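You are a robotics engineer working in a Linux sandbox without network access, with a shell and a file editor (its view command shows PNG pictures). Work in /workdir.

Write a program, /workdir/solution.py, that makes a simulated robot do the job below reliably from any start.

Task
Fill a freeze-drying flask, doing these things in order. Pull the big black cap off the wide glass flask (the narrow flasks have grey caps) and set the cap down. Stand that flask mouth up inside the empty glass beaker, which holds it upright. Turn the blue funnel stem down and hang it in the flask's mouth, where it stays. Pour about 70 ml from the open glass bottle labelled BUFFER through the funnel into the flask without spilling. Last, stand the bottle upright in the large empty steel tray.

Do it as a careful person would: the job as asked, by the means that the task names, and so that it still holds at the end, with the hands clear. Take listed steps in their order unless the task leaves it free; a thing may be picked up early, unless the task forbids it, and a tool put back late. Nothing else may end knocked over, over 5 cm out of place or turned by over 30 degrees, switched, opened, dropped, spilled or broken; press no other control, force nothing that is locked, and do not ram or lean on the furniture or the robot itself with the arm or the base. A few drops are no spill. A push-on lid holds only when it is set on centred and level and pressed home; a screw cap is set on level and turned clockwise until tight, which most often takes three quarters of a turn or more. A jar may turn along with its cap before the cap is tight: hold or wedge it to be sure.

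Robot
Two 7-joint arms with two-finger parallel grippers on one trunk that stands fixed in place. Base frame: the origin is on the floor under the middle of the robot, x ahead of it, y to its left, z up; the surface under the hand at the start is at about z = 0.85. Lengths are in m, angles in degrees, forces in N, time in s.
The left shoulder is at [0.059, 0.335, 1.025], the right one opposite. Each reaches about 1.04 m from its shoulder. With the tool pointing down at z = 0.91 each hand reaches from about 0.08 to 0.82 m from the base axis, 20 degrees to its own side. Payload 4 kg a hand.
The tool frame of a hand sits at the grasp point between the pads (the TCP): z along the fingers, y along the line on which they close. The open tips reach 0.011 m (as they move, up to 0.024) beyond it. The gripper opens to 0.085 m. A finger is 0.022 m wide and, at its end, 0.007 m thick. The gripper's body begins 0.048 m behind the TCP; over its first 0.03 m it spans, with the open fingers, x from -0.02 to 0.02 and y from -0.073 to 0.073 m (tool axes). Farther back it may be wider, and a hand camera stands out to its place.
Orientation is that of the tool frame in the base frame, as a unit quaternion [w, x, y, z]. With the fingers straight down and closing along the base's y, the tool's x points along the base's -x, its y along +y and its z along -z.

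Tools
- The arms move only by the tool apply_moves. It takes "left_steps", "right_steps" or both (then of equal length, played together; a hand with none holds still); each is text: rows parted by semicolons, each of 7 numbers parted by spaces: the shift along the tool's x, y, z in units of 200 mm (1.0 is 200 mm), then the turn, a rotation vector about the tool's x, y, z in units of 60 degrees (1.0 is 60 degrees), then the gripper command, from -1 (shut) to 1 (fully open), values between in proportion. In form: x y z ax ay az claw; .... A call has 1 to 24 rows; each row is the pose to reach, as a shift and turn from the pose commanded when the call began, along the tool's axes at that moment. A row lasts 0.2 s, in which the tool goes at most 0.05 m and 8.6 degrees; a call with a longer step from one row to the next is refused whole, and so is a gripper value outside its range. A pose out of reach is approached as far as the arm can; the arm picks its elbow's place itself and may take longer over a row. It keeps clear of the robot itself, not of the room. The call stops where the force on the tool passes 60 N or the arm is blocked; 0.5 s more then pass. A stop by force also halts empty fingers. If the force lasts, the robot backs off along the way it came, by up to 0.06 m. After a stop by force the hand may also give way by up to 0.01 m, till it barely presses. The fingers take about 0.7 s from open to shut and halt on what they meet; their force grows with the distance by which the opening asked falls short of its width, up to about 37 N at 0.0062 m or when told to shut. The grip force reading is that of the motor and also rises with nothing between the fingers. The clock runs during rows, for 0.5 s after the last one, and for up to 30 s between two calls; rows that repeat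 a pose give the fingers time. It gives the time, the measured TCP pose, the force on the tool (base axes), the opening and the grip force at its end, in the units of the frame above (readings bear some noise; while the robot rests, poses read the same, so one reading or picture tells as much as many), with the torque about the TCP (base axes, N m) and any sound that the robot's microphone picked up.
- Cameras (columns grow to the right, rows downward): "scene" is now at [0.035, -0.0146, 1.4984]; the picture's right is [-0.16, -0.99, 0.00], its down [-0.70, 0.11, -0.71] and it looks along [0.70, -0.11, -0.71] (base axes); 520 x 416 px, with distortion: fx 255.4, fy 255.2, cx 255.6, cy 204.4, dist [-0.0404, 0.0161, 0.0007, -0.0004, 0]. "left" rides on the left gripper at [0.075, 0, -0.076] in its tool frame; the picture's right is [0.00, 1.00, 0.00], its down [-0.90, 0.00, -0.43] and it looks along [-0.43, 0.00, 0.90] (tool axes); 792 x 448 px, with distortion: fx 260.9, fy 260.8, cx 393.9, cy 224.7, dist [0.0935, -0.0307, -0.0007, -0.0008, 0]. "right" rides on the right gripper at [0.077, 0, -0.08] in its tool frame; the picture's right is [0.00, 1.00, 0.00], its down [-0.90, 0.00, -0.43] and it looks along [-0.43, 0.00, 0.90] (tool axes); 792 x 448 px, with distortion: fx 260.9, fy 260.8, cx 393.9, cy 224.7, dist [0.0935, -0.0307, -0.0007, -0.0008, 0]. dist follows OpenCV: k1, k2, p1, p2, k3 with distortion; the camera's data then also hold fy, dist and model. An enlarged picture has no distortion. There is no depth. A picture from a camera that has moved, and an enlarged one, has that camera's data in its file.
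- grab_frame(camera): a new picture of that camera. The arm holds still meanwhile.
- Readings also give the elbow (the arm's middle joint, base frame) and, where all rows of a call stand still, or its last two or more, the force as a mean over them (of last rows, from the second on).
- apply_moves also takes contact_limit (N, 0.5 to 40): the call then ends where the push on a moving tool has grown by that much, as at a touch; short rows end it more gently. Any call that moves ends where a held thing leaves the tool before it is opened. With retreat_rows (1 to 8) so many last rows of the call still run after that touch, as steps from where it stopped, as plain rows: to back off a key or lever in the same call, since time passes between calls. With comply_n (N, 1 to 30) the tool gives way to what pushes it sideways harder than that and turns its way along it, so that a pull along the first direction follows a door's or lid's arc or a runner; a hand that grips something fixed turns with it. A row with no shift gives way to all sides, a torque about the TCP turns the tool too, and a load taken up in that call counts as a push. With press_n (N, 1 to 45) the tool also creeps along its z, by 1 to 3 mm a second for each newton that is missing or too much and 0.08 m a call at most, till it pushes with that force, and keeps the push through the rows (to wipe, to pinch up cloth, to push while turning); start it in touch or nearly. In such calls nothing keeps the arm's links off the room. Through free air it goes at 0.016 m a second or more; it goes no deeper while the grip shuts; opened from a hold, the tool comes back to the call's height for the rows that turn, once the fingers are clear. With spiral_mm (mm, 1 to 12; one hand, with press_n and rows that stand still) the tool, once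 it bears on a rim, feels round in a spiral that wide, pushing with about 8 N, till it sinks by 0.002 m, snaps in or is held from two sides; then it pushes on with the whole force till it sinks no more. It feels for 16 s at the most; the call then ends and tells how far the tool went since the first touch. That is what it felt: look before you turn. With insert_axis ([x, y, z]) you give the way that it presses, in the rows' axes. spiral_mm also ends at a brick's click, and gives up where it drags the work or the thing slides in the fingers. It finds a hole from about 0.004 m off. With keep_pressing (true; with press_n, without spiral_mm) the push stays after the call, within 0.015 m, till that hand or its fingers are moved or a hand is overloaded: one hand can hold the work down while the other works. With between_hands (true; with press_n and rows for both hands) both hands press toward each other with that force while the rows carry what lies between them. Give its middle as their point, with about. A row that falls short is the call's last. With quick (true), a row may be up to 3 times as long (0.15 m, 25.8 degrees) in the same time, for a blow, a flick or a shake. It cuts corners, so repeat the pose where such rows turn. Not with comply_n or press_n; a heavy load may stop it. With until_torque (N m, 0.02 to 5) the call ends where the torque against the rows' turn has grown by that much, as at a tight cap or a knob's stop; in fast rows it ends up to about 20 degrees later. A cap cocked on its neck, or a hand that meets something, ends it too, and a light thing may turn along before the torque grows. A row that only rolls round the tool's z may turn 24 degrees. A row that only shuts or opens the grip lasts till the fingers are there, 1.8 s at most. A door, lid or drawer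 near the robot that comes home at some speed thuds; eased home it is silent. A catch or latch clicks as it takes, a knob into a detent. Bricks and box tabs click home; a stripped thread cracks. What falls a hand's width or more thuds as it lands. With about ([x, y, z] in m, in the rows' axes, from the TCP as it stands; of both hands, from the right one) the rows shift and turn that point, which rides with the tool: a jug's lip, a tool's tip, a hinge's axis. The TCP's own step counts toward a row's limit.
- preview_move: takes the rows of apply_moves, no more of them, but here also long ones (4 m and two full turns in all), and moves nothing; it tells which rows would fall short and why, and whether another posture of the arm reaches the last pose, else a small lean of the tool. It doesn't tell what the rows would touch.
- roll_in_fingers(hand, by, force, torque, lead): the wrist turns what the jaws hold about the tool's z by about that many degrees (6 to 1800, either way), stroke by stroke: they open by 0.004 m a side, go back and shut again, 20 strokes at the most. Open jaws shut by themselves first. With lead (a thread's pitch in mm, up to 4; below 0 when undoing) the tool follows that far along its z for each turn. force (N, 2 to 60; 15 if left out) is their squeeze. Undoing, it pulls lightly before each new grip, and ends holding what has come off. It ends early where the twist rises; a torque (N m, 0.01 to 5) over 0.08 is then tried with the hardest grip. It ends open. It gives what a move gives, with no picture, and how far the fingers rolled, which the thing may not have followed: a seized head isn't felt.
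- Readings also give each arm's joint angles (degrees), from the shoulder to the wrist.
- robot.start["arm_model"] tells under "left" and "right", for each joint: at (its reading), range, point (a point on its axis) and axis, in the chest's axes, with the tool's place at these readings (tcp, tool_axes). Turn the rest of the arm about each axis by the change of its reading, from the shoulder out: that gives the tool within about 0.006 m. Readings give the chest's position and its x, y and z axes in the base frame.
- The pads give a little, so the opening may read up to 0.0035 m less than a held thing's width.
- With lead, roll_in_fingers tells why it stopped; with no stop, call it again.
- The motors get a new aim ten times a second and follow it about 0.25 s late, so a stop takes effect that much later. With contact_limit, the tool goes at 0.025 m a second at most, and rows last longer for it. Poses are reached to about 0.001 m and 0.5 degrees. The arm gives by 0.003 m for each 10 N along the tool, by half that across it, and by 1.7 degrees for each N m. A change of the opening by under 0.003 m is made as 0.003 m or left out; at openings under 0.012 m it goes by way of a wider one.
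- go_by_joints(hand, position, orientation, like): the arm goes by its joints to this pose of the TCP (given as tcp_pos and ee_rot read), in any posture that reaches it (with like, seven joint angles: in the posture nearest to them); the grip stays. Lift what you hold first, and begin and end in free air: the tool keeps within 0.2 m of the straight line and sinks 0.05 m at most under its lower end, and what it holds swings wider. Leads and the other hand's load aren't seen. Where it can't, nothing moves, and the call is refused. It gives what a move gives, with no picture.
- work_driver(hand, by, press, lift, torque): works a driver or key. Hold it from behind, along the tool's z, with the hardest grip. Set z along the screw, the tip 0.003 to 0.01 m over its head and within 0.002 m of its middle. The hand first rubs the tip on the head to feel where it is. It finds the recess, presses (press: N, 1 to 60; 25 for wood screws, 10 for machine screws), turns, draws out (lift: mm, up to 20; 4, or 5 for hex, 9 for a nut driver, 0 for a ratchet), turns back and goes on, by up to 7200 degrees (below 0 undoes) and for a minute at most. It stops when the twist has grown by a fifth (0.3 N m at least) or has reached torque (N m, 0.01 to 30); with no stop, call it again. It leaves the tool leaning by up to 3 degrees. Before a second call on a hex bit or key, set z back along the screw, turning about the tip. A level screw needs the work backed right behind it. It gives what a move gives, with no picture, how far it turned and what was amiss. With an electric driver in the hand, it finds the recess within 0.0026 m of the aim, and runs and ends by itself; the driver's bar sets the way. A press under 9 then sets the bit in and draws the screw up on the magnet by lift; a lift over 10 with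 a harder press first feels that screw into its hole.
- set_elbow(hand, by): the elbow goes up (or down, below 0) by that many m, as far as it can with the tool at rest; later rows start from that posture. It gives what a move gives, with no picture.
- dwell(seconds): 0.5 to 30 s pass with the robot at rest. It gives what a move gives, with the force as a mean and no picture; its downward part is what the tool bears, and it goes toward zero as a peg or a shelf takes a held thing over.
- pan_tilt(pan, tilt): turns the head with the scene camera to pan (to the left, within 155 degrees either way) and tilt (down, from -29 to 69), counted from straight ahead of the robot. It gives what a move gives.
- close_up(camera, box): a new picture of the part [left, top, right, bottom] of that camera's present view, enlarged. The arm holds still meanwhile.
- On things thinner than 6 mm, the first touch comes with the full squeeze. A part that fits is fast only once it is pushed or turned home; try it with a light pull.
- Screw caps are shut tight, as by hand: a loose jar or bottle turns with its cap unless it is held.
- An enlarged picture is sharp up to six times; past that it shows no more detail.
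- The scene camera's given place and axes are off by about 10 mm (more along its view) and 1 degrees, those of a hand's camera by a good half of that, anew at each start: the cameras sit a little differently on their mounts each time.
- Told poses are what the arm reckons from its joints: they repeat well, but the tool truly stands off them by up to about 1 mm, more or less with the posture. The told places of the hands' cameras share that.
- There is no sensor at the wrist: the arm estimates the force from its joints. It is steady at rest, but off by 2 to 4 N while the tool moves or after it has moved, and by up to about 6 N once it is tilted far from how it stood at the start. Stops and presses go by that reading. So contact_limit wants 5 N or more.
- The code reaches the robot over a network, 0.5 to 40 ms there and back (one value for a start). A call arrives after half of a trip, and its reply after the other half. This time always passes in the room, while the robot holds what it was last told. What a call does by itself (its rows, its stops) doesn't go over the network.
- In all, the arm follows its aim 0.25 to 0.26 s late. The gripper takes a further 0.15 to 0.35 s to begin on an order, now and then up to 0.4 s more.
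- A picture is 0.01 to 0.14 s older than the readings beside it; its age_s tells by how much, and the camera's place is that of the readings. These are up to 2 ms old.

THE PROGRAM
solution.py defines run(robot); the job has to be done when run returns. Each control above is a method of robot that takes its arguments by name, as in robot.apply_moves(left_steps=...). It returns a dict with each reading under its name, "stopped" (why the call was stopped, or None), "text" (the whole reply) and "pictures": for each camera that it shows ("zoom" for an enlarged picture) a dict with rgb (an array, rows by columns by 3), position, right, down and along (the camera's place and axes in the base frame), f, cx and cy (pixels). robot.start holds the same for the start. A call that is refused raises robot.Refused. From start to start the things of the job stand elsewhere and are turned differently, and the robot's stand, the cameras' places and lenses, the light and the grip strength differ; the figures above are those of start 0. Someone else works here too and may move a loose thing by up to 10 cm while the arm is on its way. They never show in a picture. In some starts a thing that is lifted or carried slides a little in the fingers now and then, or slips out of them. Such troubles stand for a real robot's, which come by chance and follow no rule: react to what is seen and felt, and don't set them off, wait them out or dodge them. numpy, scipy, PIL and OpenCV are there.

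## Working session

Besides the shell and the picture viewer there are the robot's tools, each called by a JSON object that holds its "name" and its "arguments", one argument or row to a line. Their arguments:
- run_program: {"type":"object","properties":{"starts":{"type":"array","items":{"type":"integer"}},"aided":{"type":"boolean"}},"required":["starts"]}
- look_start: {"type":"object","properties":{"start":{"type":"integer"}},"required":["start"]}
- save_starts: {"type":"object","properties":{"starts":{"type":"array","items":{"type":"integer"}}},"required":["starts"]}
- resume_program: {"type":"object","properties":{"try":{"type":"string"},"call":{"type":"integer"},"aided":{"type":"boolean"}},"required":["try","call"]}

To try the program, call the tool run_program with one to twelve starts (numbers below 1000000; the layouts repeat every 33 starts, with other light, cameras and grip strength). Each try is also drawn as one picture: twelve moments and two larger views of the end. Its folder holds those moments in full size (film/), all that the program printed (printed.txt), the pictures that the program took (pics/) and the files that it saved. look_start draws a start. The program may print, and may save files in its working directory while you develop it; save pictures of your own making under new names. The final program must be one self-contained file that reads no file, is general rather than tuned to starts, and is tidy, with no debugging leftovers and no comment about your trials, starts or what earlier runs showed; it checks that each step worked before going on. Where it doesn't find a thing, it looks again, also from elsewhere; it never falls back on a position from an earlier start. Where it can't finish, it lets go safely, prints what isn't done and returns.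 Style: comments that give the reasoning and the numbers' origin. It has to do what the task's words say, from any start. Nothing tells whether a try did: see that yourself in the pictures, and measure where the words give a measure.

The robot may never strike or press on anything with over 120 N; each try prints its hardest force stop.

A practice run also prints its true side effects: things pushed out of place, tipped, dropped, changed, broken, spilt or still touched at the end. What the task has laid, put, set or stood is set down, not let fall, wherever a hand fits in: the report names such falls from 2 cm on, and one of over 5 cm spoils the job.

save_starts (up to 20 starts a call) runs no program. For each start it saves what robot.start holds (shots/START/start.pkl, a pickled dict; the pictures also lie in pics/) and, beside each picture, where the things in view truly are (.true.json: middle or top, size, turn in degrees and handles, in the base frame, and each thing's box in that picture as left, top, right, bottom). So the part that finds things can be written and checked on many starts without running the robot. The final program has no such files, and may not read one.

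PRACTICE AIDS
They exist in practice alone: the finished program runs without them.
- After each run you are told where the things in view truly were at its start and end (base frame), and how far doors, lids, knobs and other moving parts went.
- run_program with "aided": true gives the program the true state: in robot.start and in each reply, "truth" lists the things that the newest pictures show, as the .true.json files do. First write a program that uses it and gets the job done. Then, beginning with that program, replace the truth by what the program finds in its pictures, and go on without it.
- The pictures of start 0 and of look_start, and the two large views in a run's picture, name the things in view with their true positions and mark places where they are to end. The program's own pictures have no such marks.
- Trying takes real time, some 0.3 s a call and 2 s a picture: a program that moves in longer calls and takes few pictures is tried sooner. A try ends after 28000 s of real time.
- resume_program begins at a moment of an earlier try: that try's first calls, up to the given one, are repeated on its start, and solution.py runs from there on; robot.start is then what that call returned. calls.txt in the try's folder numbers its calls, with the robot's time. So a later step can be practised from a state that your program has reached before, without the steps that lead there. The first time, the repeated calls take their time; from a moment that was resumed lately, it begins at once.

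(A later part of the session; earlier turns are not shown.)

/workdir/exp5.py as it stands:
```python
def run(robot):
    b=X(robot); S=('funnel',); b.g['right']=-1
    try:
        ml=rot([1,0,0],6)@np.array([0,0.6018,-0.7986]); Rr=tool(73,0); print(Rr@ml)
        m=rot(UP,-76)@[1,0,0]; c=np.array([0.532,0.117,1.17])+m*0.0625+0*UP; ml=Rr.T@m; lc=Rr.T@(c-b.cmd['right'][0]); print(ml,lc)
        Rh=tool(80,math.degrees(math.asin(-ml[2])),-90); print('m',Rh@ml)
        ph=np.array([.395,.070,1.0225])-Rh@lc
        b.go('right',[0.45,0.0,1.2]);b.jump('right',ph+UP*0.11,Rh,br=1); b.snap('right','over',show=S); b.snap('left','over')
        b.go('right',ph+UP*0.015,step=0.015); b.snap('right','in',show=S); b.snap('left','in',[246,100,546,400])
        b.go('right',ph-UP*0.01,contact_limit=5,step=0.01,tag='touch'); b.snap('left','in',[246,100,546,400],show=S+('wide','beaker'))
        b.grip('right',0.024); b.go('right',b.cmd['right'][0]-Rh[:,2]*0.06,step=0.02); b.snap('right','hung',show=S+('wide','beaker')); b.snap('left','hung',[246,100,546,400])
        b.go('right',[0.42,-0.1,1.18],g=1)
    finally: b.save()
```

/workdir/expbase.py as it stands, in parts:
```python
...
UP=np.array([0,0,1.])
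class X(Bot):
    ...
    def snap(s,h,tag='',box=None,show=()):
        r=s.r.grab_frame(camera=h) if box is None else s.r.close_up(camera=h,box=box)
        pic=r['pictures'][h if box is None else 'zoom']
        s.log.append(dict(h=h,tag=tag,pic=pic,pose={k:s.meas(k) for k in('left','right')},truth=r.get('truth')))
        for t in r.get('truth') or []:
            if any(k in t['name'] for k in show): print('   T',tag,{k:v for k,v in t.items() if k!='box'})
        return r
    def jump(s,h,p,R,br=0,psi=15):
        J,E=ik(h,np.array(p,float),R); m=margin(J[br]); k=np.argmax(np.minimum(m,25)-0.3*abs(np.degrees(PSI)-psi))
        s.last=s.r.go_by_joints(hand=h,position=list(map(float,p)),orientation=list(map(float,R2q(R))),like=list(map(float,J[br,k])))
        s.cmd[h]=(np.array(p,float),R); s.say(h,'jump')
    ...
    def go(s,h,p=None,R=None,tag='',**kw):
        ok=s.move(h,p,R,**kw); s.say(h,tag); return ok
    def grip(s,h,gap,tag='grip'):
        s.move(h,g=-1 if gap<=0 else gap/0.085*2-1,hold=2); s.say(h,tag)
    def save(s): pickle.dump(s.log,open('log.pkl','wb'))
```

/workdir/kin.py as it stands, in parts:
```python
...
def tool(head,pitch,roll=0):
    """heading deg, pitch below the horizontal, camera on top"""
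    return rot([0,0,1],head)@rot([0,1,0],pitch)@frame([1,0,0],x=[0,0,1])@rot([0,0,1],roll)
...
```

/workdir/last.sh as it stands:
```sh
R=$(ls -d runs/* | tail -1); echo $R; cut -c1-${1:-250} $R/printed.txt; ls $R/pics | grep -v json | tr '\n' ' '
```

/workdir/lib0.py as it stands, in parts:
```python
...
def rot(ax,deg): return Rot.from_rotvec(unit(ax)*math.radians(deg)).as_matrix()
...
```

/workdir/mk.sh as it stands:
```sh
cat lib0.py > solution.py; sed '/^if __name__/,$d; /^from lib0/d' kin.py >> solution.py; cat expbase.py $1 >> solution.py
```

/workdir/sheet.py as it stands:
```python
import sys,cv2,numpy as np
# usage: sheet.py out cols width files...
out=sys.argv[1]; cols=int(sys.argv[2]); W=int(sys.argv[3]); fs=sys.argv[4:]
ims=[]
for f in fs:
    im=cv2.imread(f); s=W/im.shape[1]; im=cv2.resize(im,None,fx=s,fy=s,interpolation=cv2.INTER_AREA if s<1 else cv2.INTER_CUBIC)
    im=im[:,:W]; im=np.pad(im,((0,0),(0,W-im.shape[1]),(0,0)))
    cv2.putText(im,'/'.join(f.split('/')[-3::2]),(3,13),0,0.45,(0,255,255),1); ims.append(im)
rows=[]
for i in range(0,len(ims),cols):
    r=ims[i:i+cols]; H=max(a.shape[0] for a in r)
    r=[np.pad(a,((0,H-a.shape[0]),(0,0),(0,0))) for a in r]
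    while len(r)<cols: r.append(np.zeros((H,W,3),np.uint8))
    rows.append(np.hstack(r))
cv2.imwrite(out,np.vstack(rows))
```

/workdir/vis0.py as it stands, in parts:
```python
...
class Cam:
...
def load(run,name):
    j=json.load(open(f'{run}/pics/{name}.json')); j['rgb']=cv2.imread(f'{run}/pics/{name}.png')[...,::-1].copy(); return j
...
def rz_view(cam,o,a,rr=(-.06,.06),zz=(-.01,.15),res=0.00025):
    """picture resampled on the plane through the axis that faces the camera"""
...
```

View /workdir/tmp/a.png

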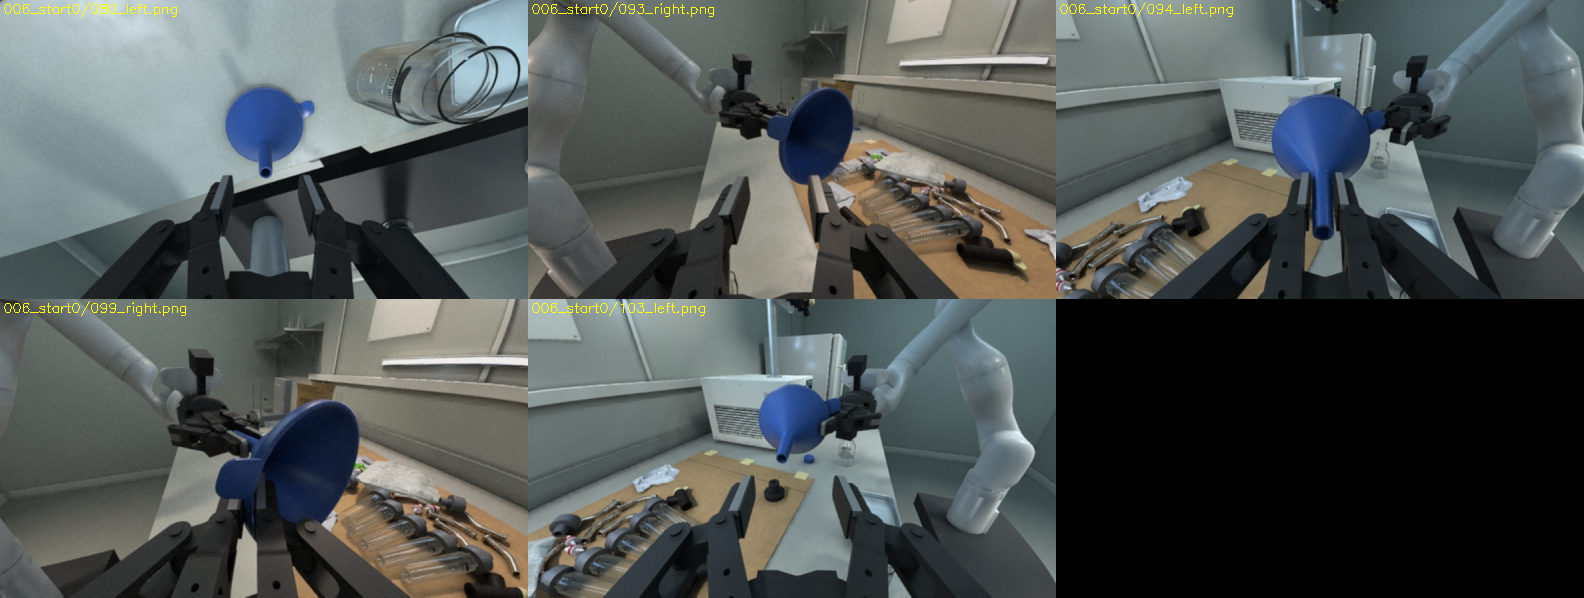

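```bash
cd /workdir; sed -i 's/Rh,br=1)/Rh,br=0)/' exp5.py; python3 - <<'E'
s=open('/workdir/exp5.py').read()
s=s.replace("""        b.go('right',[0.42,-0.1,1.18],g=1)
""","""        b.go('right',[0.42,-0.1,1.18],g=1)
        B=np.array([.474,-.416,.85]); R=tool(45,20); hz=rot(UP,45)@[1,0,0]; p=B+UP*0.055-hz*0.003
        b.go('right',[0.45,-0.35,1.18]); b.jump('right',p+UP*0.2-hz*0.08,R,br=0,psi=25)
        b.snap('right','far',show=('bottle',))
        b.go('right',p+UP*0.03-hz*0.09); b.snap('right','near',show=('bottle',)); b.snap('right','near',[246,100,546,400])
        b.go('right',p,step=0.02); b.grip('right',0); b.snap('right','at')
        b.go('right',p+UP*0.05,step=0.02); b.snap('right','lift',show=('bottle',))
""")
open('/workdir/exp5.py','w').write(s)
E
sh mk.sh exp5.py
```

```text
(no output)
```

{"name": "resume_program", "arguments": {
  "try": "006_start0",
  "call": 89,
  "aided": true
}}

```text
start 0: the program ran to its end; ended at 128 s after 25 calls; force stops 0; side effects: buffer bottle is still touched; picture: runs/008_start0/film.png
truly, at the start (base frame, m): wide glass flask middle [0.76, 0.07, 0.885], turned -116.0 degrees; lab beaker middle [0.397, 0.073, 0.897], turned -139.0 degrees; funnel middle [0.383, 0.218, 0.912], turned -85.0 degrees; lab bottle middle [0.474, -0.416, 0.918], turned 4.0 degrees; steel instrument tray top [0.374, -0.105, 0.851], turned 92.0 degrees; steel instrument tray middle [0.374, -0.105, 0.861], turned 92.0 degrees; cap middle [0.63, -0.37, 0.863], turned -90.0 degrees
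truly, at the end (base frame, m): wide glass flask middle [0.395, 0.07, 0.914], turned 141.0 degrees; lab beaker middle [0.397, 0.072, 0.897], turned -138.0 degrees; funnel middle [0.39, 0.06, 0.967], turned -123.0 degrees; lab bottle middle [0.473, -0.417, 0.967], turned 1.0 degrees; steel instrument tray top [0.374, -0.105, 0.851], turned 92.0 degrees; cap middle [0.63, -0.37, 0.863], turned -90.0 degrees; freeze dryer door middle [0.736, -0.552, 1.03], turned to 0.0 degrees (shut 0.0, open 115.0); steel instrument tray middle [0.374, -0.105, 0.861], turned 92.0 degrees; white tabbed stopper middle [0.706, 0.327, 0.863], turned 53.0 degrees; white tabbed stopper middle [0.713, 0.302, 0.862], turned -10.0 degrees; black flask cap middle [0.679, -0.1, 0.881], turned 96.0 degrees; white tabbed stopper middle [0.718, 0.281, 0.865], turned 115.0 degrees; freeze dryer power switch middle [0.742, -0.72, 0.92], turned to 11.0 degrees (shut 11.0, open -11.0); small zip bag middle [0.741, 0.299, 0.86]; long-port rubber valve middle [0.713, 0.174, 0.869], turned -170.0 degrees; cool key middle [0.745, -0.733, 1.062], slid to -0.0 (shut 0.0, open 0.002)
truly, parts that move: valve knob turns from 0 (shut) to 180 (open) degrees: -0 at the start, -0 to -0 on the way, -0 at the end; front carton flap turns from 0 (shut) to 180 (open) degrees: 104 at the start, 104 to 104 on the way, 104 at the end; freeze dryer door turns from 0 (shut) to 115 (open) degrees: 0 at the start, 0 to 0 on the way, 0 at the end; freeze dryer power switch turns from 11 (shut) to -11 (open) degrees: 11 at the start, 11 to 11 on the way, 11 at the end; cool key slides from 0 (shut) to 2 (open) mm: -0 at the start, -0 to -0 on the way, -0 at the end
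1] [-10  20 -57 106  -3  37 131] F [0.4, -0.9, 0.7] gap 0.0079 37.1 el 1.4221 {}
   T in {'name': 'wide glass flask', 'centre': [0.396, 0.074, 0.915], 'size': [0.059, 0.059, 0.119], 'yaw': 141.0, 'tilt': 4, 'foot_top_z': [0.853, 0.977]}
   T in {'name': 'lab beaker', 'centre': [0.398, 0.074, 0.899], 'size': [0.075, 0.071, 0.095], 'yaw': -138.0, 'tilt': 2, 'foot_top_z': [0.849, 0.948]}
   T in {'name': 'funnel', 'centre': [0.392, 0.072, 0.967], 'size': [0.135, 0.115, 0.125], 'yaw': -124.0, 'tilt': 179, 'foot_top_z': [0.903, 1.032]}
grip right 112.3 [0.3882, 0.0274, 1.0213] [-10  20 -57 106  -3  38 130] F [0.5, -1.1, 0.4] gap 0.0238 0.0 el 1.4221 {}
 right 113.4 [0.3831, -0.0025, 1.0725] [-22  14 -64 102 -10  48 137] F [1.0, -0.2, -0.5] gap 0.0238 0.1 el 1.434 {}
   T hung {'name': 'wide glass flask', 'centre': [0.395, 0.07, 0.914], 'size': [0.059, 0.059, 0.119], 'yaw': 141.0, 'tilt': 0, 'foot_top_z': [0.854, 0.973]}
   T hung {'name': 'lab beaker', 'centre': [0.397, 0.072, 0.897], 'size': [0.075, 0.071, 0.095], 'yaw': -138.0, 'tilt': 0, 'foot_top_z': [0.85, 0.945]}
   T hung {'name': 'funnel', 'centre': [0.39, 0.06, 0.967], 'size': [0.135, 0.115, 0.125], 'yaw': -123.0, 'tilt': 175, 'foot_top_z': [0.897, 1.036]}
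 right 114.8 [0.4201, -0.0991, 1.181] [-43  11 -67  85 -17  75 150] F [0.7, -0.4, 0.4] gap 0.0853 0.0 el 1.439 {}
 right 117.5 [0.4507, -0.3486, 1.1825] [-69  25 -70  74  -8  92 171] F [-0.6, -0.5, 0.7] gap 0.0853 0.0 el 1.41 {}
jump right 120.6 [0.415, -0.4742, 1.1048] [-103   29  -50  110  -49   74  124] F [0.8, 0.4, -0.2] gap 0.0853 0.1 el 1.3949 {}
   T far {'name': 'lab bottle', 'centre': [0.474, -0.416, 0.918], 'size': [0.07, 0.07, 0.136], 'yaw': 4.0, 'tilt': 0, 'foot_top_z': [0.85, 0.986]}
 right 122.9 [0.4082, -0.4827, 0.9349] [-97  52 -43 118 -43  54 142] F [0.2, 0.6, 0.3] gap 0.0853 0.0 el 1.288 {}
   T near {'name': 'lab bottle', 'centre': [0.474, -0.416, 0.918], 'size': [0.07, 0.07, 0.136], 'yaw': 4.0, 'tilt': 0, 'foot_top_z': [0.85, 0.986]}
 right 124.5 [0.4717, -0.4183, 0.905] [-88  59 -49 122 -54  36 150] F [-0.7, -0.1, -0.5] gap 0.0853 0.0 el 1.2432 {}
grip right 126.7 [0.4714, -0.4186, 0.9051] [-88  59 -49 123 -54  36 150] F [-0.9, -0.1, -0.4] gap 0.0684 36.8 el 1.2432 {}
 right 127.9 [0.4714, -0.4191, 0.9549] [-90  51 -51 122 -54  41 143] F [1.0, 0.6, -5.0] gap 0.0677 33.4 el 1.2919 {}
   T lift {'name': 'lab bottle', 'centre': [0.473, -0.417, 0.967], 'size': [0.07, 0.07, 0.136], 'yaw': 1.0, 'tilt': 0, 'foot_top_z': [0.899, 1.035]}
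```

```bash
cd /workdir; sh last.sh 190 | head -14 | tail -9; Q=runs/008_start0/pics; ls $Q | grep -v json | tr '\n' ' '; tail -3 runs/008_start0/calls.txt; python3 sheet.py tmp/a.png 3 528 $(ls $Q/*.png | tail -12)
```

```text
jump right 107.4 [0.3878, 0.0272, 1.1248] [-14  14 -60  91  -7  56 130] F [-0.5, -0.4, 0.6] gap 0.0079 37.2 el 1.4339 {}
   T over {'name': 'funnel', 'centre': [0.391, 0.071, 1.07], 'size': [0.135, 0.115, 0.125], 'yaw': -124.0, 'tilt': 179, 'foot_top_z': [1.006, 1.134]}
 right 109.4 [0.3875, 0.0274, 1.0295] [-10  19 -57 105  -4  39 131] F [0.1, -0.2, 1.8] gap 0.0079 36.5 el 1.4231 {}
   T in {'name': 'funnel', 'centre': [0.391, 0.071, 0.975], 'size': [0.135, 0.115, 0.125], 'yaw': -124.0, 'tilt': 179, 'foot_top_z': [0.911, 1.039]}
STOP stopped in row 2 (right hand): the force on the tool changed by as much as was asked; the commanded pose now lies on the row's line, as far along as the tool got ["right joints allow a 
touch right 110.8 [0.3887, 0.0276, 1.0211] [-10  20 -57 106  -3  37 131] F [0.4, -0.9, 0.7] gap 0.0079 37.1 el 1.4221 {}
   T in {'name': 'wide glass flask', 'centre': [0.396, 0.074, 0.915], 'size': [0.059, 0.059, 0.119], 'yaw': 141.0, 'tilt': 4, 'foot_top_z': [0.853, 0.977]}
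   T in {'name': 'lab beaker', 'centre': [0.398, 0.074, 0.899], 'size': [0.075, 0.071, 0.095], 'yaw': -138.0, 'tilt': 2, 'foot_top_z': [0.849, 0.948]}
   T in {'name': 'funnel', 'centre': [0.392, 0.072, 0.967], 'size': [0.135, 0.115, 0.125], 'yaw': -124.0, 'tilt': 179, 'foot_top_z': [0.903, 1.032]}
112_right.png 113_left.png 115_right.png 116_zoom.png 118_zoom.png 122_right.png 123_zoom.png 128_right.png 130_right.png 131_zoom.png 134_right.png 137_right.png 112 126.8 s grab_frame
113 127.9 s apply_moves
114 127.9 s grab_frame
```

View /workdir/tmp/a.png

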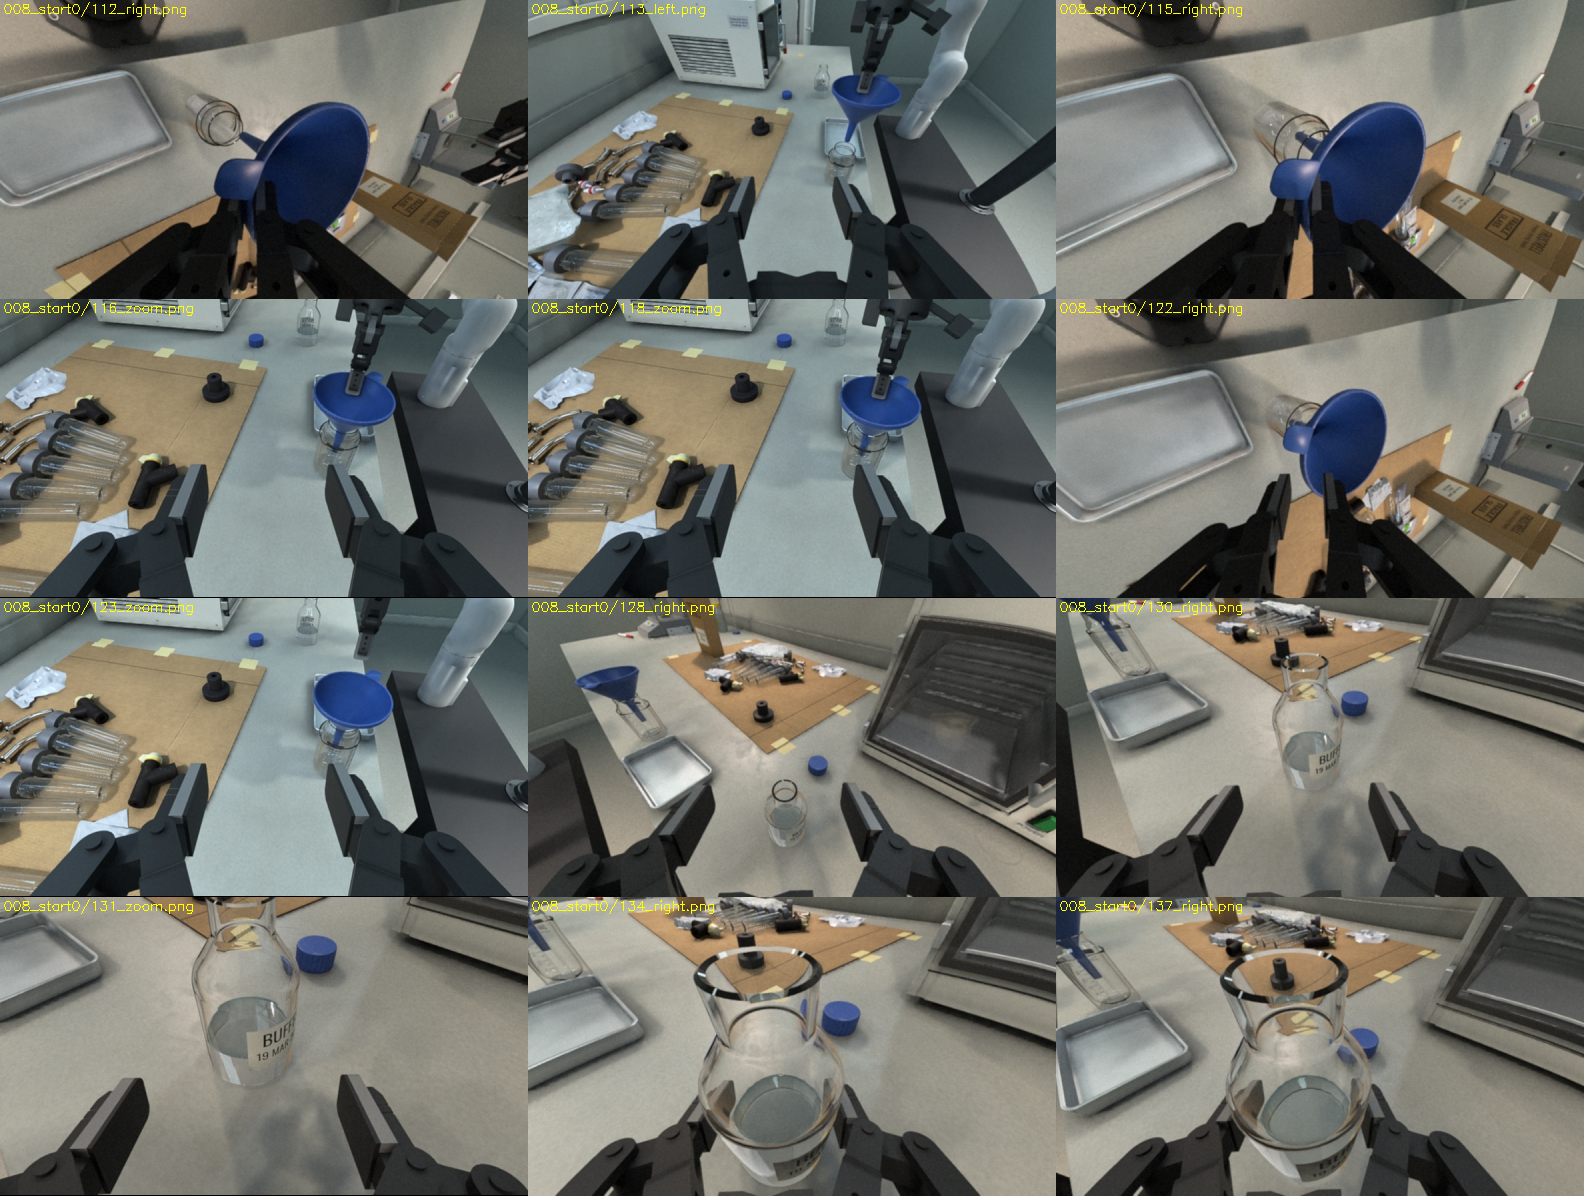

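```bash
cd /workdir
cat > exp6.py <<'E'
def run(robot):
    b=X(robot); b.g['right']=-1
    try:
        p,R=b.cmd['right']; foot=np.array([.473,-.417,.899]); lf=R.T@(foot-p); la=R.T@UP
        b.jump('left',[0.50,0.42,1.12],tool(-100,30))
        b.go('left',[0.46,0.28,0.95],tool(-105,22))
        pic=b.snap('left','empty')['pictures']['left']
        d=np.array([.395,.07,.93])-pic['position']; u=pic['cx']+pic['f']*(d@pic['right'])/(d@pic['along']); v=pic['cy']+pic['f']*(d@pic['down'])/(d@pic['along'])
        box=[u-60,v-170,u+60,v+80]; print(box)
        b.snap('left','empty',box,show=('funnel','wide'))
        b.go('right',p+UP*0.12)
        hd=90; h=rot(UP,hd)@[1,0,0]; side=rot(UP,hd-90)@[1,0,0]; R0=tool(hd,20)
        F=np.array([.393,.066,1.031])
        def pose(th):
            Q=rot(h,th); R=Q@R0; lip=F-side*np.interp(th,[0,50,75],[0.09,0.04,0.015])+UP*np.interp(th,[0,50,75,85],[0.08,0.06,0.035,0.028])
            foot=lip-Q@(UP*0.136+side*0.0185); return foot-R@lf,R
        q,Q=pose(0); b.go('right',q+[0.05,-0.12,0.03],Q); b.go('right',q,Q)
        for th in(15,30,45,55,65,70): b.go('right',*pose(th),turn=4,tag=str(th))
        b.snap('left','70',box); b.snap('right','70')
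        for th in range(74,93,2):
            b.go('right',*pose(th),tag=str(th)); b.snap('left',str(th),box); b.last=robot.dwell(seconds=3); print(b.last.get('heard')); r=b.snap('left',str(th)+'w',box,show=('bottle',) if th==84 else ())
            if th==84: b.snap('right','84'); b.snap('scene','84',[100,140,300,300])
        for th in(80,65,50,30,15,0): b.go('right',*pose(th),tag=str(th))
        b.snap('left','end',box,show=('bottle','wide','funnel')); b.snap('right','end')
    finally: b.save()
E
sh mk.sh exp6.py
```

```text
(no output)
```

{"name": "resume_program", "arguments": {
  "try": "008_start0",
  "call": 113,
  "aided": true
}}

```text
start 0: the program crashed; ended at 133 s after 4 calls; force stops 0; side effects: buffer bottle is still touched; picture: runs/009_start0/film.png
truly, at the start (base frame, m): wide glass flask middle [0.76, 0.07, 0.885], turned -116.0 degrees; lab beaker middle [0.397, 0.073, 0.897], turned -139.0 degrees; funnel middle [0.383, 0.218, 0.912], turned -85.0 degrees; lab bottle middle [0.474, -0.416, 0.918], turned 4.0 degrees; steel instrument tray top [0.374, -0.105, 0.851], turned 92.0 degrees; steel instrument tray middle [0.374, -0.105, 0.861], turned 92.0 degrees; cap middle [0.63, -0.37, 0.863], turned -90.0 degrees
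truly, at the end (base frame, m): wide glass flask middle [0.395, 0.07, 0.914], turned 141.0 degrees; lab beaker middle [0.397, 0.072, 0.897], turned -138.0 degrees; funnel middle [0.392, 0.059, 0.967], turned -118.0 degrees; lab bottle middle [0.474, -0.416, 0.968], turned 4.0 degrees; steel instrument tray top [0.374, -0.105, 0.851], turned 92.0 degrees; cap middle [0.63, -0.37, 0.863], turned -90.0 degrees; white tabbed stopper middle [0.706, 0.327, 0.863], turned 53.0 degrees; white tabbed stopper middle [0.713, 0.302, 0.862], turned -10.0 degrees; white tabbed stopper middle [0.718, 0.281, 0.865], turned 115.0 degrees; long-port rubber valve middle [0.713, 0.174, 0.869], turned -170.0 degrees; small zip bag middle [0.741, 0.299, 0.86]; freeze dryer door middle [0.736, -0.552, 1.03], turned to 0.0 degrees (shut 0.0, open 115.0); valve knob middle [0.734, 0.132, 0.869], turned to -0.0 degrees (shut 0.0, open 180.0); steel instrument tray middle [0.374, -0.105, 0.861], turned 92.0 degrees; black flask cap middle [0.679, -0.1, 0.881], turned 96.0 degrees; narrow glass flask middle [0.85, 0.367, 0.875], turned -85.0 degrees
truly, parts that move: valve knob turns from 0 (shut) to 180 (open) degrees: -0 at the start, -0 to -0 on the way, -0 at the end; front carton flap turns from 0 (shut) to 180 (open) degrees: 104 at the start, 104 to 104 on the way, 104 at the end; freeze dryer door turns from 0 (shut) to 115 (open) degrees: 0 at the start, 0 to 0 on the way, 0 at the end
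jump left 130.4 [0.4998, 0.4191, 1.1209] [-47  46 -26  55 -32 115 117] F [-3.3, 2.6, 0.7] gap 0.0605 0.2 el 1.317 {}
 left 132.9 [0.4609, 0.2807, 0.9504] [-42  53 -29  89 -31  86 135] F [-0.8, 2.9, -1.1] gap 0.0853 0.0 el 1.2799 {}
[np.float64(343.9394870116877), np.float64(-57.07108834444985), np.float64(463.9394870116877), np.float64(192.92891165555017)]
Traceback (most recent call last):
  File "solution.py", line 115, in run
    b.snap('left','empty',box,show=('funnel','wide'))
    ~~~~~~^^^^^^^^^^^^^^^^^^^^^^^^^^^^^^^^^^^^^^^^^^^
  File "solution.py", line 89, in snap
    r=s.r.grab_frame(camera=h) if box is None else s.r.close_up(camera=h,box=box)
                                                   ~~~~~~~~~~~~^^^^^^^^^^^^^^^^^^
Refused: -57.07108834444985 is not a number from 0 to 448
```

```bash
cd /workdir; sed -i 's/\[0.46,0.28,0.95\],tool(-105,22)/[0.46,0.28,0.925],tool(-105,10)/; s/box=\[u-60,v-170,u+60,v+80\]/box=[u-60,max(0,v-140),u+60,v+80]/' exp6.py; sh mk.sh exp6.py
```

```text
(no output)
```

{"name": "resume_program", "arguments": {
  "try": "008_start0",
  "call": 113,
  "aided": true
}}

```text
start 0: the program ran to its end; ended at 196 s after 65 calls; force stops 0; side effects: buffer bottle is still touched; funnel is still touched; picture: runs/010_start0/film.png
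truly, at the start (base frame, m): wide glass flask middle [0.76, 0.07, 0.885], turned -116.0 degrees; lab beaker middle [0.397, 0.073, 0.897], turned -139.0 degrees; funnel middle [0.383, 0.218, 0.912], turned -85.0 degrees; lab bottle middle [0.474, -0.416, 0.918], turned 4.0 degrees; steel instrument tray top [0.374, -0.105, 0.851], turned 92.0 degrees; steel instrument tray middle [0.374, -0.105, 0.861], turned 92.0 degrees; cap middle [0.63, -0.37, 0.863], turned -90.0 degrees
truly, at the end (base frame, m): wide glass flask middle [0.405, 0.071, 0.914], turned 142.0 degrees; lab beaker middle [0.404, 0.071, 0.898], turned -137.0 degrees; funnel middle [0.399, 0.071, 0.969], turned 179.0 degrees; lab bottle middle [0.285, 0.064, 1.031], turned 45.0 degrees; white tabbed stopper middle [0.706, 0.327, 0.863], turned 53.0 degrees; steel instrument tray middle [0.374, -0.105, 0.861], turned 92.0 degrees; white tabbed stopper middle [0.713, 0.302, 0.862], turned -10.0 degrees; white tabbed stopper middle [0.718, 0.281, 0.865], turned 115.0 degrees; white tabbed stopper middle [0.726, 0.32, 0.863], turned -11.0 degrees; long-port rubber valve middle [0.713, 0.174, 0.869], turned -170.0 degrees; white tabbed stopper middle [0.734, 0.304, 0.863], turned -8.0 degrees; white tabbed stopper middle [0.738, 0.285, 0.863], turned 72.0 degrees; white tabbed stopper middle [0.734, 0.337, 0.863], turned 75.0 degrees; small zip bag middle [0.741, 0.299, 0.86]; valve knob middle [0.734, 0.132, 0.869], turned to -0.0 degrees (shut 0.0, open 180.0); narrow glass flask middle [0.85, 0.367, 0.875], turned -85.0 degrees
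truly, parts that move: freeze dryer door turns from 0 (shut) to 115 (open) degrees: 0 at the start, 0 to 0 on the way, 0 at the end; freeze dryer power switch turns from 11 (shut) to -11 (open) degrees: 11 at the start, 11 to 11 on the way, 11 at the end; cool key slides from 0 (shut) to 2 (open) mm: -0 at the start, -0 to -0 on the way, -0 at the end; front carton flap turns from 0 (shut) to 180 (open) degrees: 104 at the start, 104 to 104 on the way, 104 at the end; valve knob turns from 0 (shut) to 180 (open) degrees: -0 at the start, -0 to -0 on the way, -0 at the end
1  45  73] F [2.6, -2.4, -4.0] gap 0.0673 34.6 el 1.2949 {}
None
76 right 152.2 [0.297, 0.0648, 1.0627] [-22  51 -60 122 -71  46  72] F [2.1, -2.4, -3.0] gap 0.0673 33.7 el 1.292 {}
None
78 right 156.5 [0.297, 0.0646, 1.0646] [-22  51 -60 122 -71  46  70] F [1.9, -0.8, -2.9] gap 0.0673 34.0 el 1.292 {}
None
80 right 160.8 [0.2972, 0.0648, 1.066] [-22  52 -60 122 -72  47  69] F [1.3, -0.1, -2.4] gap 0.0673 34.0 el 1.2881 {}
None
82 right 165.1 [0.2973, 0.0647, 1.0675] [-22  52 -60 122 -72  47  67] F [1.5, -0.2, -3.2] gap 0.0673 33.8 el 1.287 {}
None
84 right 169.3 [0.2974, 0.0647, 1.0687] [-22  53 -59 122 -72  48  66] F [1.1, -1.7, -2.7] gap 0.0673 34.0 el 1.284 {}
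None
   T 84w {'name': 'lab bottle', 'centre': [0.298, 0.064, 1.069], 'size': [0.07, 0.07, 0.136], 'yaw': 74.0, 'tilt': 84, 'foot_top_z': [1.012, 1.125]}
86 right 173.7 [0.2987, 0.0645, 1.0711] [-22  53 -59 122 -72  48  64] F [0.7, -2.3, -3.9] gap 0.0673 33.9 el 1.284 {}
None
88 right 178.0 [0.2984, 0.0642, 1.0738] [-22  53 -59 122 -72  49  62] F [1.4, -2.2, -3.4] gap 0.0673 33.9 el 1.284 {}
None
90 right 182.3 [0.2984, 0.0642, 1.0764] [-22  53 -59 122 -73  49  62] F [1.4, -2.1, -3.1] gap 0.0673 33.7 el 1.2811 {}
None
92 right 186.6 [0.3002, 0.065, 1.0795] [-22  53 -59 122 -73  50  60] F [1.3, -3.3, -3.4] gap 0.0673 33.6 el 1.2799 {}
None
80 right 191.1 [0.2972, 0.0643, 1.0665] [-22  51 -59 122 -72  47  68] F [1.9, -1.9, -2.2] gap 0.0673 34.0 el 1.2921 {}
65 right 192.0 [0.2892, 0.0648, 1.0581] [-24  49 -63 124 -72  41  81] F [-0.1, -2.9, -3.0] gap 0.0673 33.6 el 1.306 {}
50 right 192.9 [0.2804, 0.0641, 1.0532] [-26  46 -66 128 -76  35  95] F [1.4, -2.2, -3.0] gap 0.0673 33.8 el 1.3232 {}
30 right 194.1 [0.2782, 0.0648, 1.0385] [-26  43 -69 132 -87  28 123] F [1.9, -1.0, -1.9] gap 0.0673 33.9 el 1.3349 {}
15 right 195.0 [0.28, 0.0645, 1.0318] [ -22   34  -62  135 -100   34  146] F [-0.4, -1.2, -1.7] gap 0.0673 33.5 el 1.375 {}
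0 right 195.9 [0.2854, 0.0651, 1.0305] [ -18   29  -56  138 -112   38  168] F [-1.0, -1.0, -1.6] gap 0.0673 33.5 el 1.396 {}
   T end {'name': 'wide glass flask', 'centre': [0.405, 0.071, 0.914], 'size': [0.059, 0.059, 0.119], 'yaw': 142.0, 'tilt': 2, 'foot_top_z': [0.853, 0.975]}
   T end {'name': 'funnel', 'centre': [0.399, 0.071, 0.969], 'size': [0.135, 0.115, 0.125], 'yaw': 179.0, 'tilt': 179, 'foot_top_z': [0.905, 1.033]}
   T end {'name': 'lab bottle', 'centre': [0.285, 0.064, 1.031], 'size': [0.07, 0.07, 0.136], 'yaw': 45.0, 'tilt': 10, 'foot_top_z': [0.955, 1.107]}
```

```bash
cd /workdir; sh last.sh 150 | head -16; python3 - <<'E'
import pickle,cv2,numpy as np
log=pickle.load(open('/workdir/runs/010_start0/log.pkl','rb'))
ims=[]
for l in log:
    if l['h']=='left' and l['pic']['f']>300 and (l['tag'] in('empty','70','end','78','82','84','86','88') or l['tag'] in ('78w','80w','82w','84w','86w','88w','90w','92w')):
        im=np.ascontiguousarray(l['pic']['rgb'][:,:,::-1]); d=np.array([.395,.07,.93])-l['pic']['position']; p=l['pic']; u=int(p['cx']+p['f']*(d@p['right'])/(d@p['along']))
        im=im[:,u-110:u+110].copy(); cv2.putText(im,l['tag'],(3,440),0,0.6,(0,255,255),2); ims.append(im)
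while len(ims)%8: ims.append(ims[0]*0)
cv2.imwrite('/workdir/tmp/a.png',np.vstack([np.hstack(ims[i:i+8]) for i in range(0,len(ims),8)]))
E
```

```text
runs/010_start0
jump left 130.4 [0.4998, 0.4191, 1.1209] [-47  46 -26  55 -32 115 117] F [-3.3, 2.6, 0.7] gap 0.0605 0.2 el 1.317 {}
 left 133.1 [0.4603, 0.281, 0.9245] [-44  64 -30  86 -33  89 139] F [-1.0, 2.8, 0.1] gap 0.0853 0.0 el 1.2099 {}
[np.float64(342.9244428686041), 0, np.float64(462.9244428686041), np.float64(213.79374176122303)]
   T empty {'name': 'wide glass flask', 'centre': [0.395, 0.07, 0.914], 'size': [0.059, 0.059, 0.119], 'yaw': 141.0, 'tilt': 0, 'foot_top_z': [0.854, 
   T empty {'name': 'funnel', 'centre': [0.392, 0.059, 0.967], 'size': [0.135, 0.115, 0.125], 'yaw': -118.0, 'tilt': 173, 'foot_top_z': [0.895, 1.039]
 right 134.3 [0.4719, -0.4195, 1.076] [-95  33 -57 116 -54  57 125] F [0.3, -0.8, -2.0] gap 0.0677 34.1 el 1.3801 {}
 right 137.0 [0.3346, -0.056, 1.061] [-55  33 -71 132 -64  42 134] F [0.6, -1.6, -2.6] gap 0.0677 33.6 el 1.379 {}
 right 139.2 [0.2858, 0.0646, 1.0315] [ -21   31  -61  138 -113   35  169] F [0.4, -1.0, -3.1] gap 0.0677 33.8 el 1.3878 {}
15 right 141.3 [0.2807, 0.0649, 1.0327] [ -25   38  -67  135 -102   29  148] F [-0.4, -1.2, -1.6] gap 0.0673 33.6 el 1.362 {}
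30 right 142.7 [0.2785, 0.0643, 1.0391] [-27  44 -70 132 -87  27 122] F [0.0, -0.5, 2.0] gap 0.0673 34.2 el 1.333 {}
45 right 144.0 [0.2798, 0.0639, 1.0484] [-26  45 -67 128 -77  33 101] F [0.9, -2.5, -3.3] gap 0.0673 34.0 el 1.3248 {}
55 right 145.1 [0.2835, 0.0642, 1.0539] [-25  47 -65 126 -74  38  90] F [2.3, -1.7, -3.1] gap 0.0673 34.1 el 1.3161 {}
65 right 146.2 [0.2891, 0.0648, 1.0581] [-24  49 -62 124 -72  42  81] F [0.9, -1.6, -3.2] gap 0.0673 33.8 el 1.306 {}
70 right 147.2 [0.2928, 0.0651, 1.0605] [-23  50 -61 123 -71  44  76] F [0.9, -1.3, -3.1] gap 0.0673 33.5 el 1.3 {}
74 right 147.9 [0.2966, 0.0648, 1.0619] [-23  51 -60 122 -71  45  73] F [2.6, -2.4, -4.0] gap 0.0673 34.6 el 1.2949 {}
```

View /workdir/tmp/a.png

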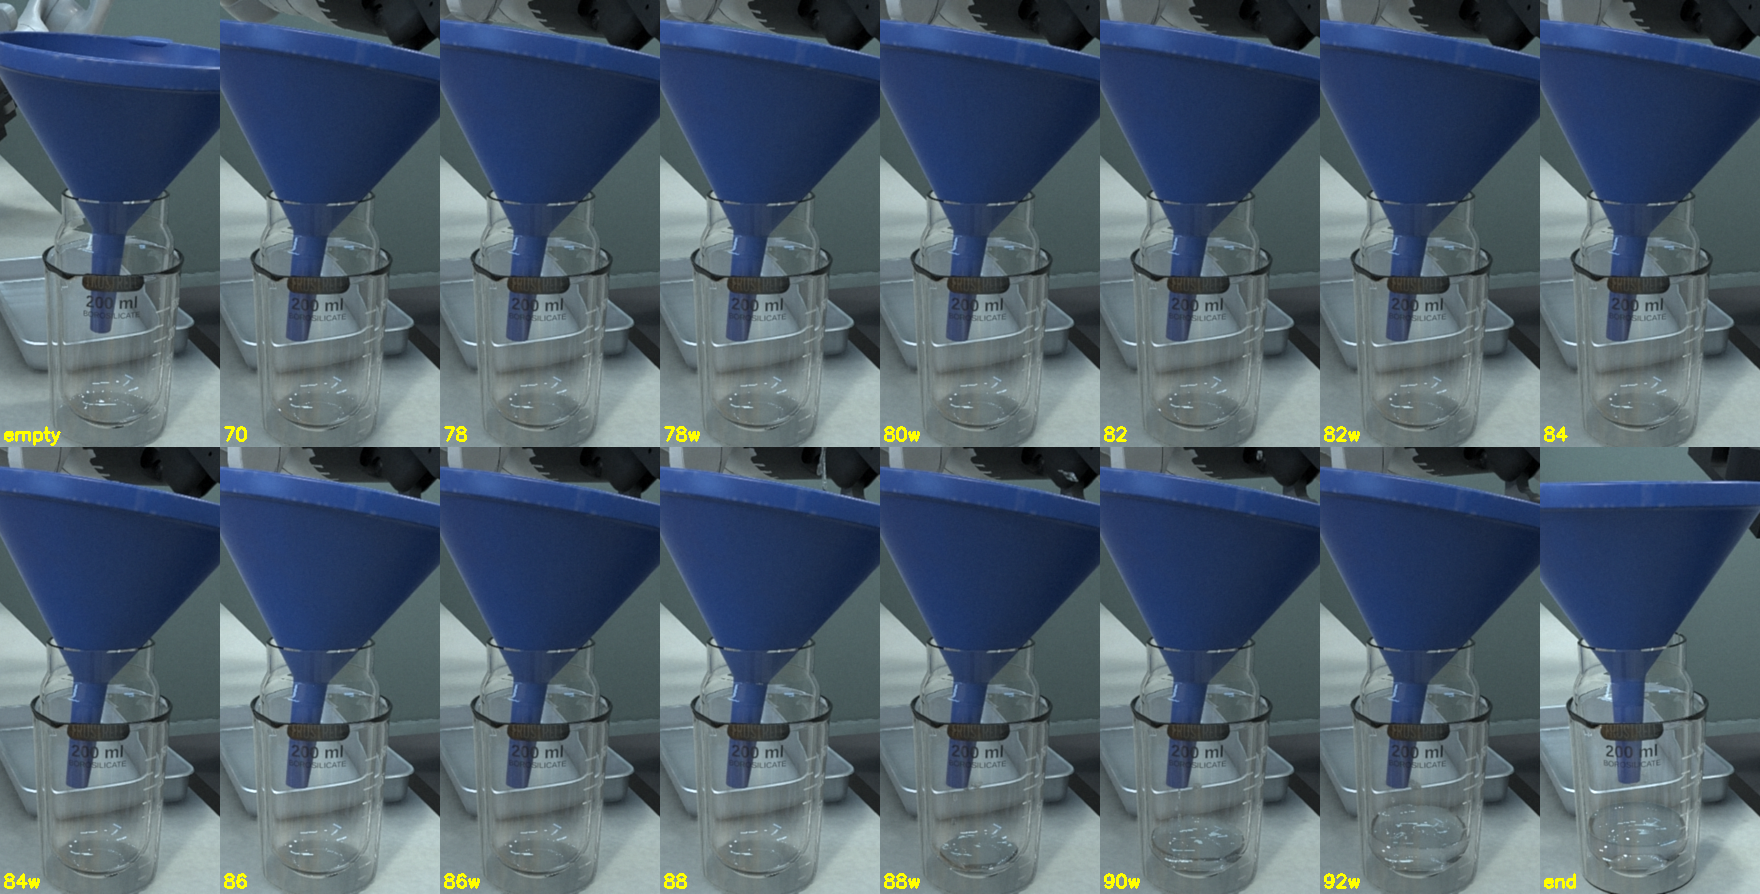

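```bash
cd /workdir
python3 - <<'E'
from vis0 import *
fx=pickle.load(open('tmp/fix0.pkl','rb'))
log=pickle.load(open('/workdir/runs/010_start0/log.pkl','rb')); up=np.array([0,0,1.])
g=lambda t,h='left':[l for l in log if l['tag']==t and l['h']==h][0]['pic']
o=np.array([.401,.07,.854])
A=[rz_view(Cam(g(t),fx['left']),o,up,(-.042,.042),(-.02,.13),res=0.0002) for t in('86w','92w')]
d=cv2.absdiff(A[0],A[1]); A.append(cv2.convertScaleAbs(d,alpha=5))
A.append(rz_view(Cam(load('runs/008_start0','130_right'),fx['right']),np.array([.474,-.416,.85]),up,(-.042,.042),(-.03,.12),res=0.0002))
A=[a[:750] for a in A]
cv2.imwrite('tmp/a.png',np.hstack(A))
cv2.imwrite('tmp/b.png',np.hstack([g('84','right')['rgb'],g('end','right')['rgb']])[...,::-1])
E
```

```text
(no output)
```

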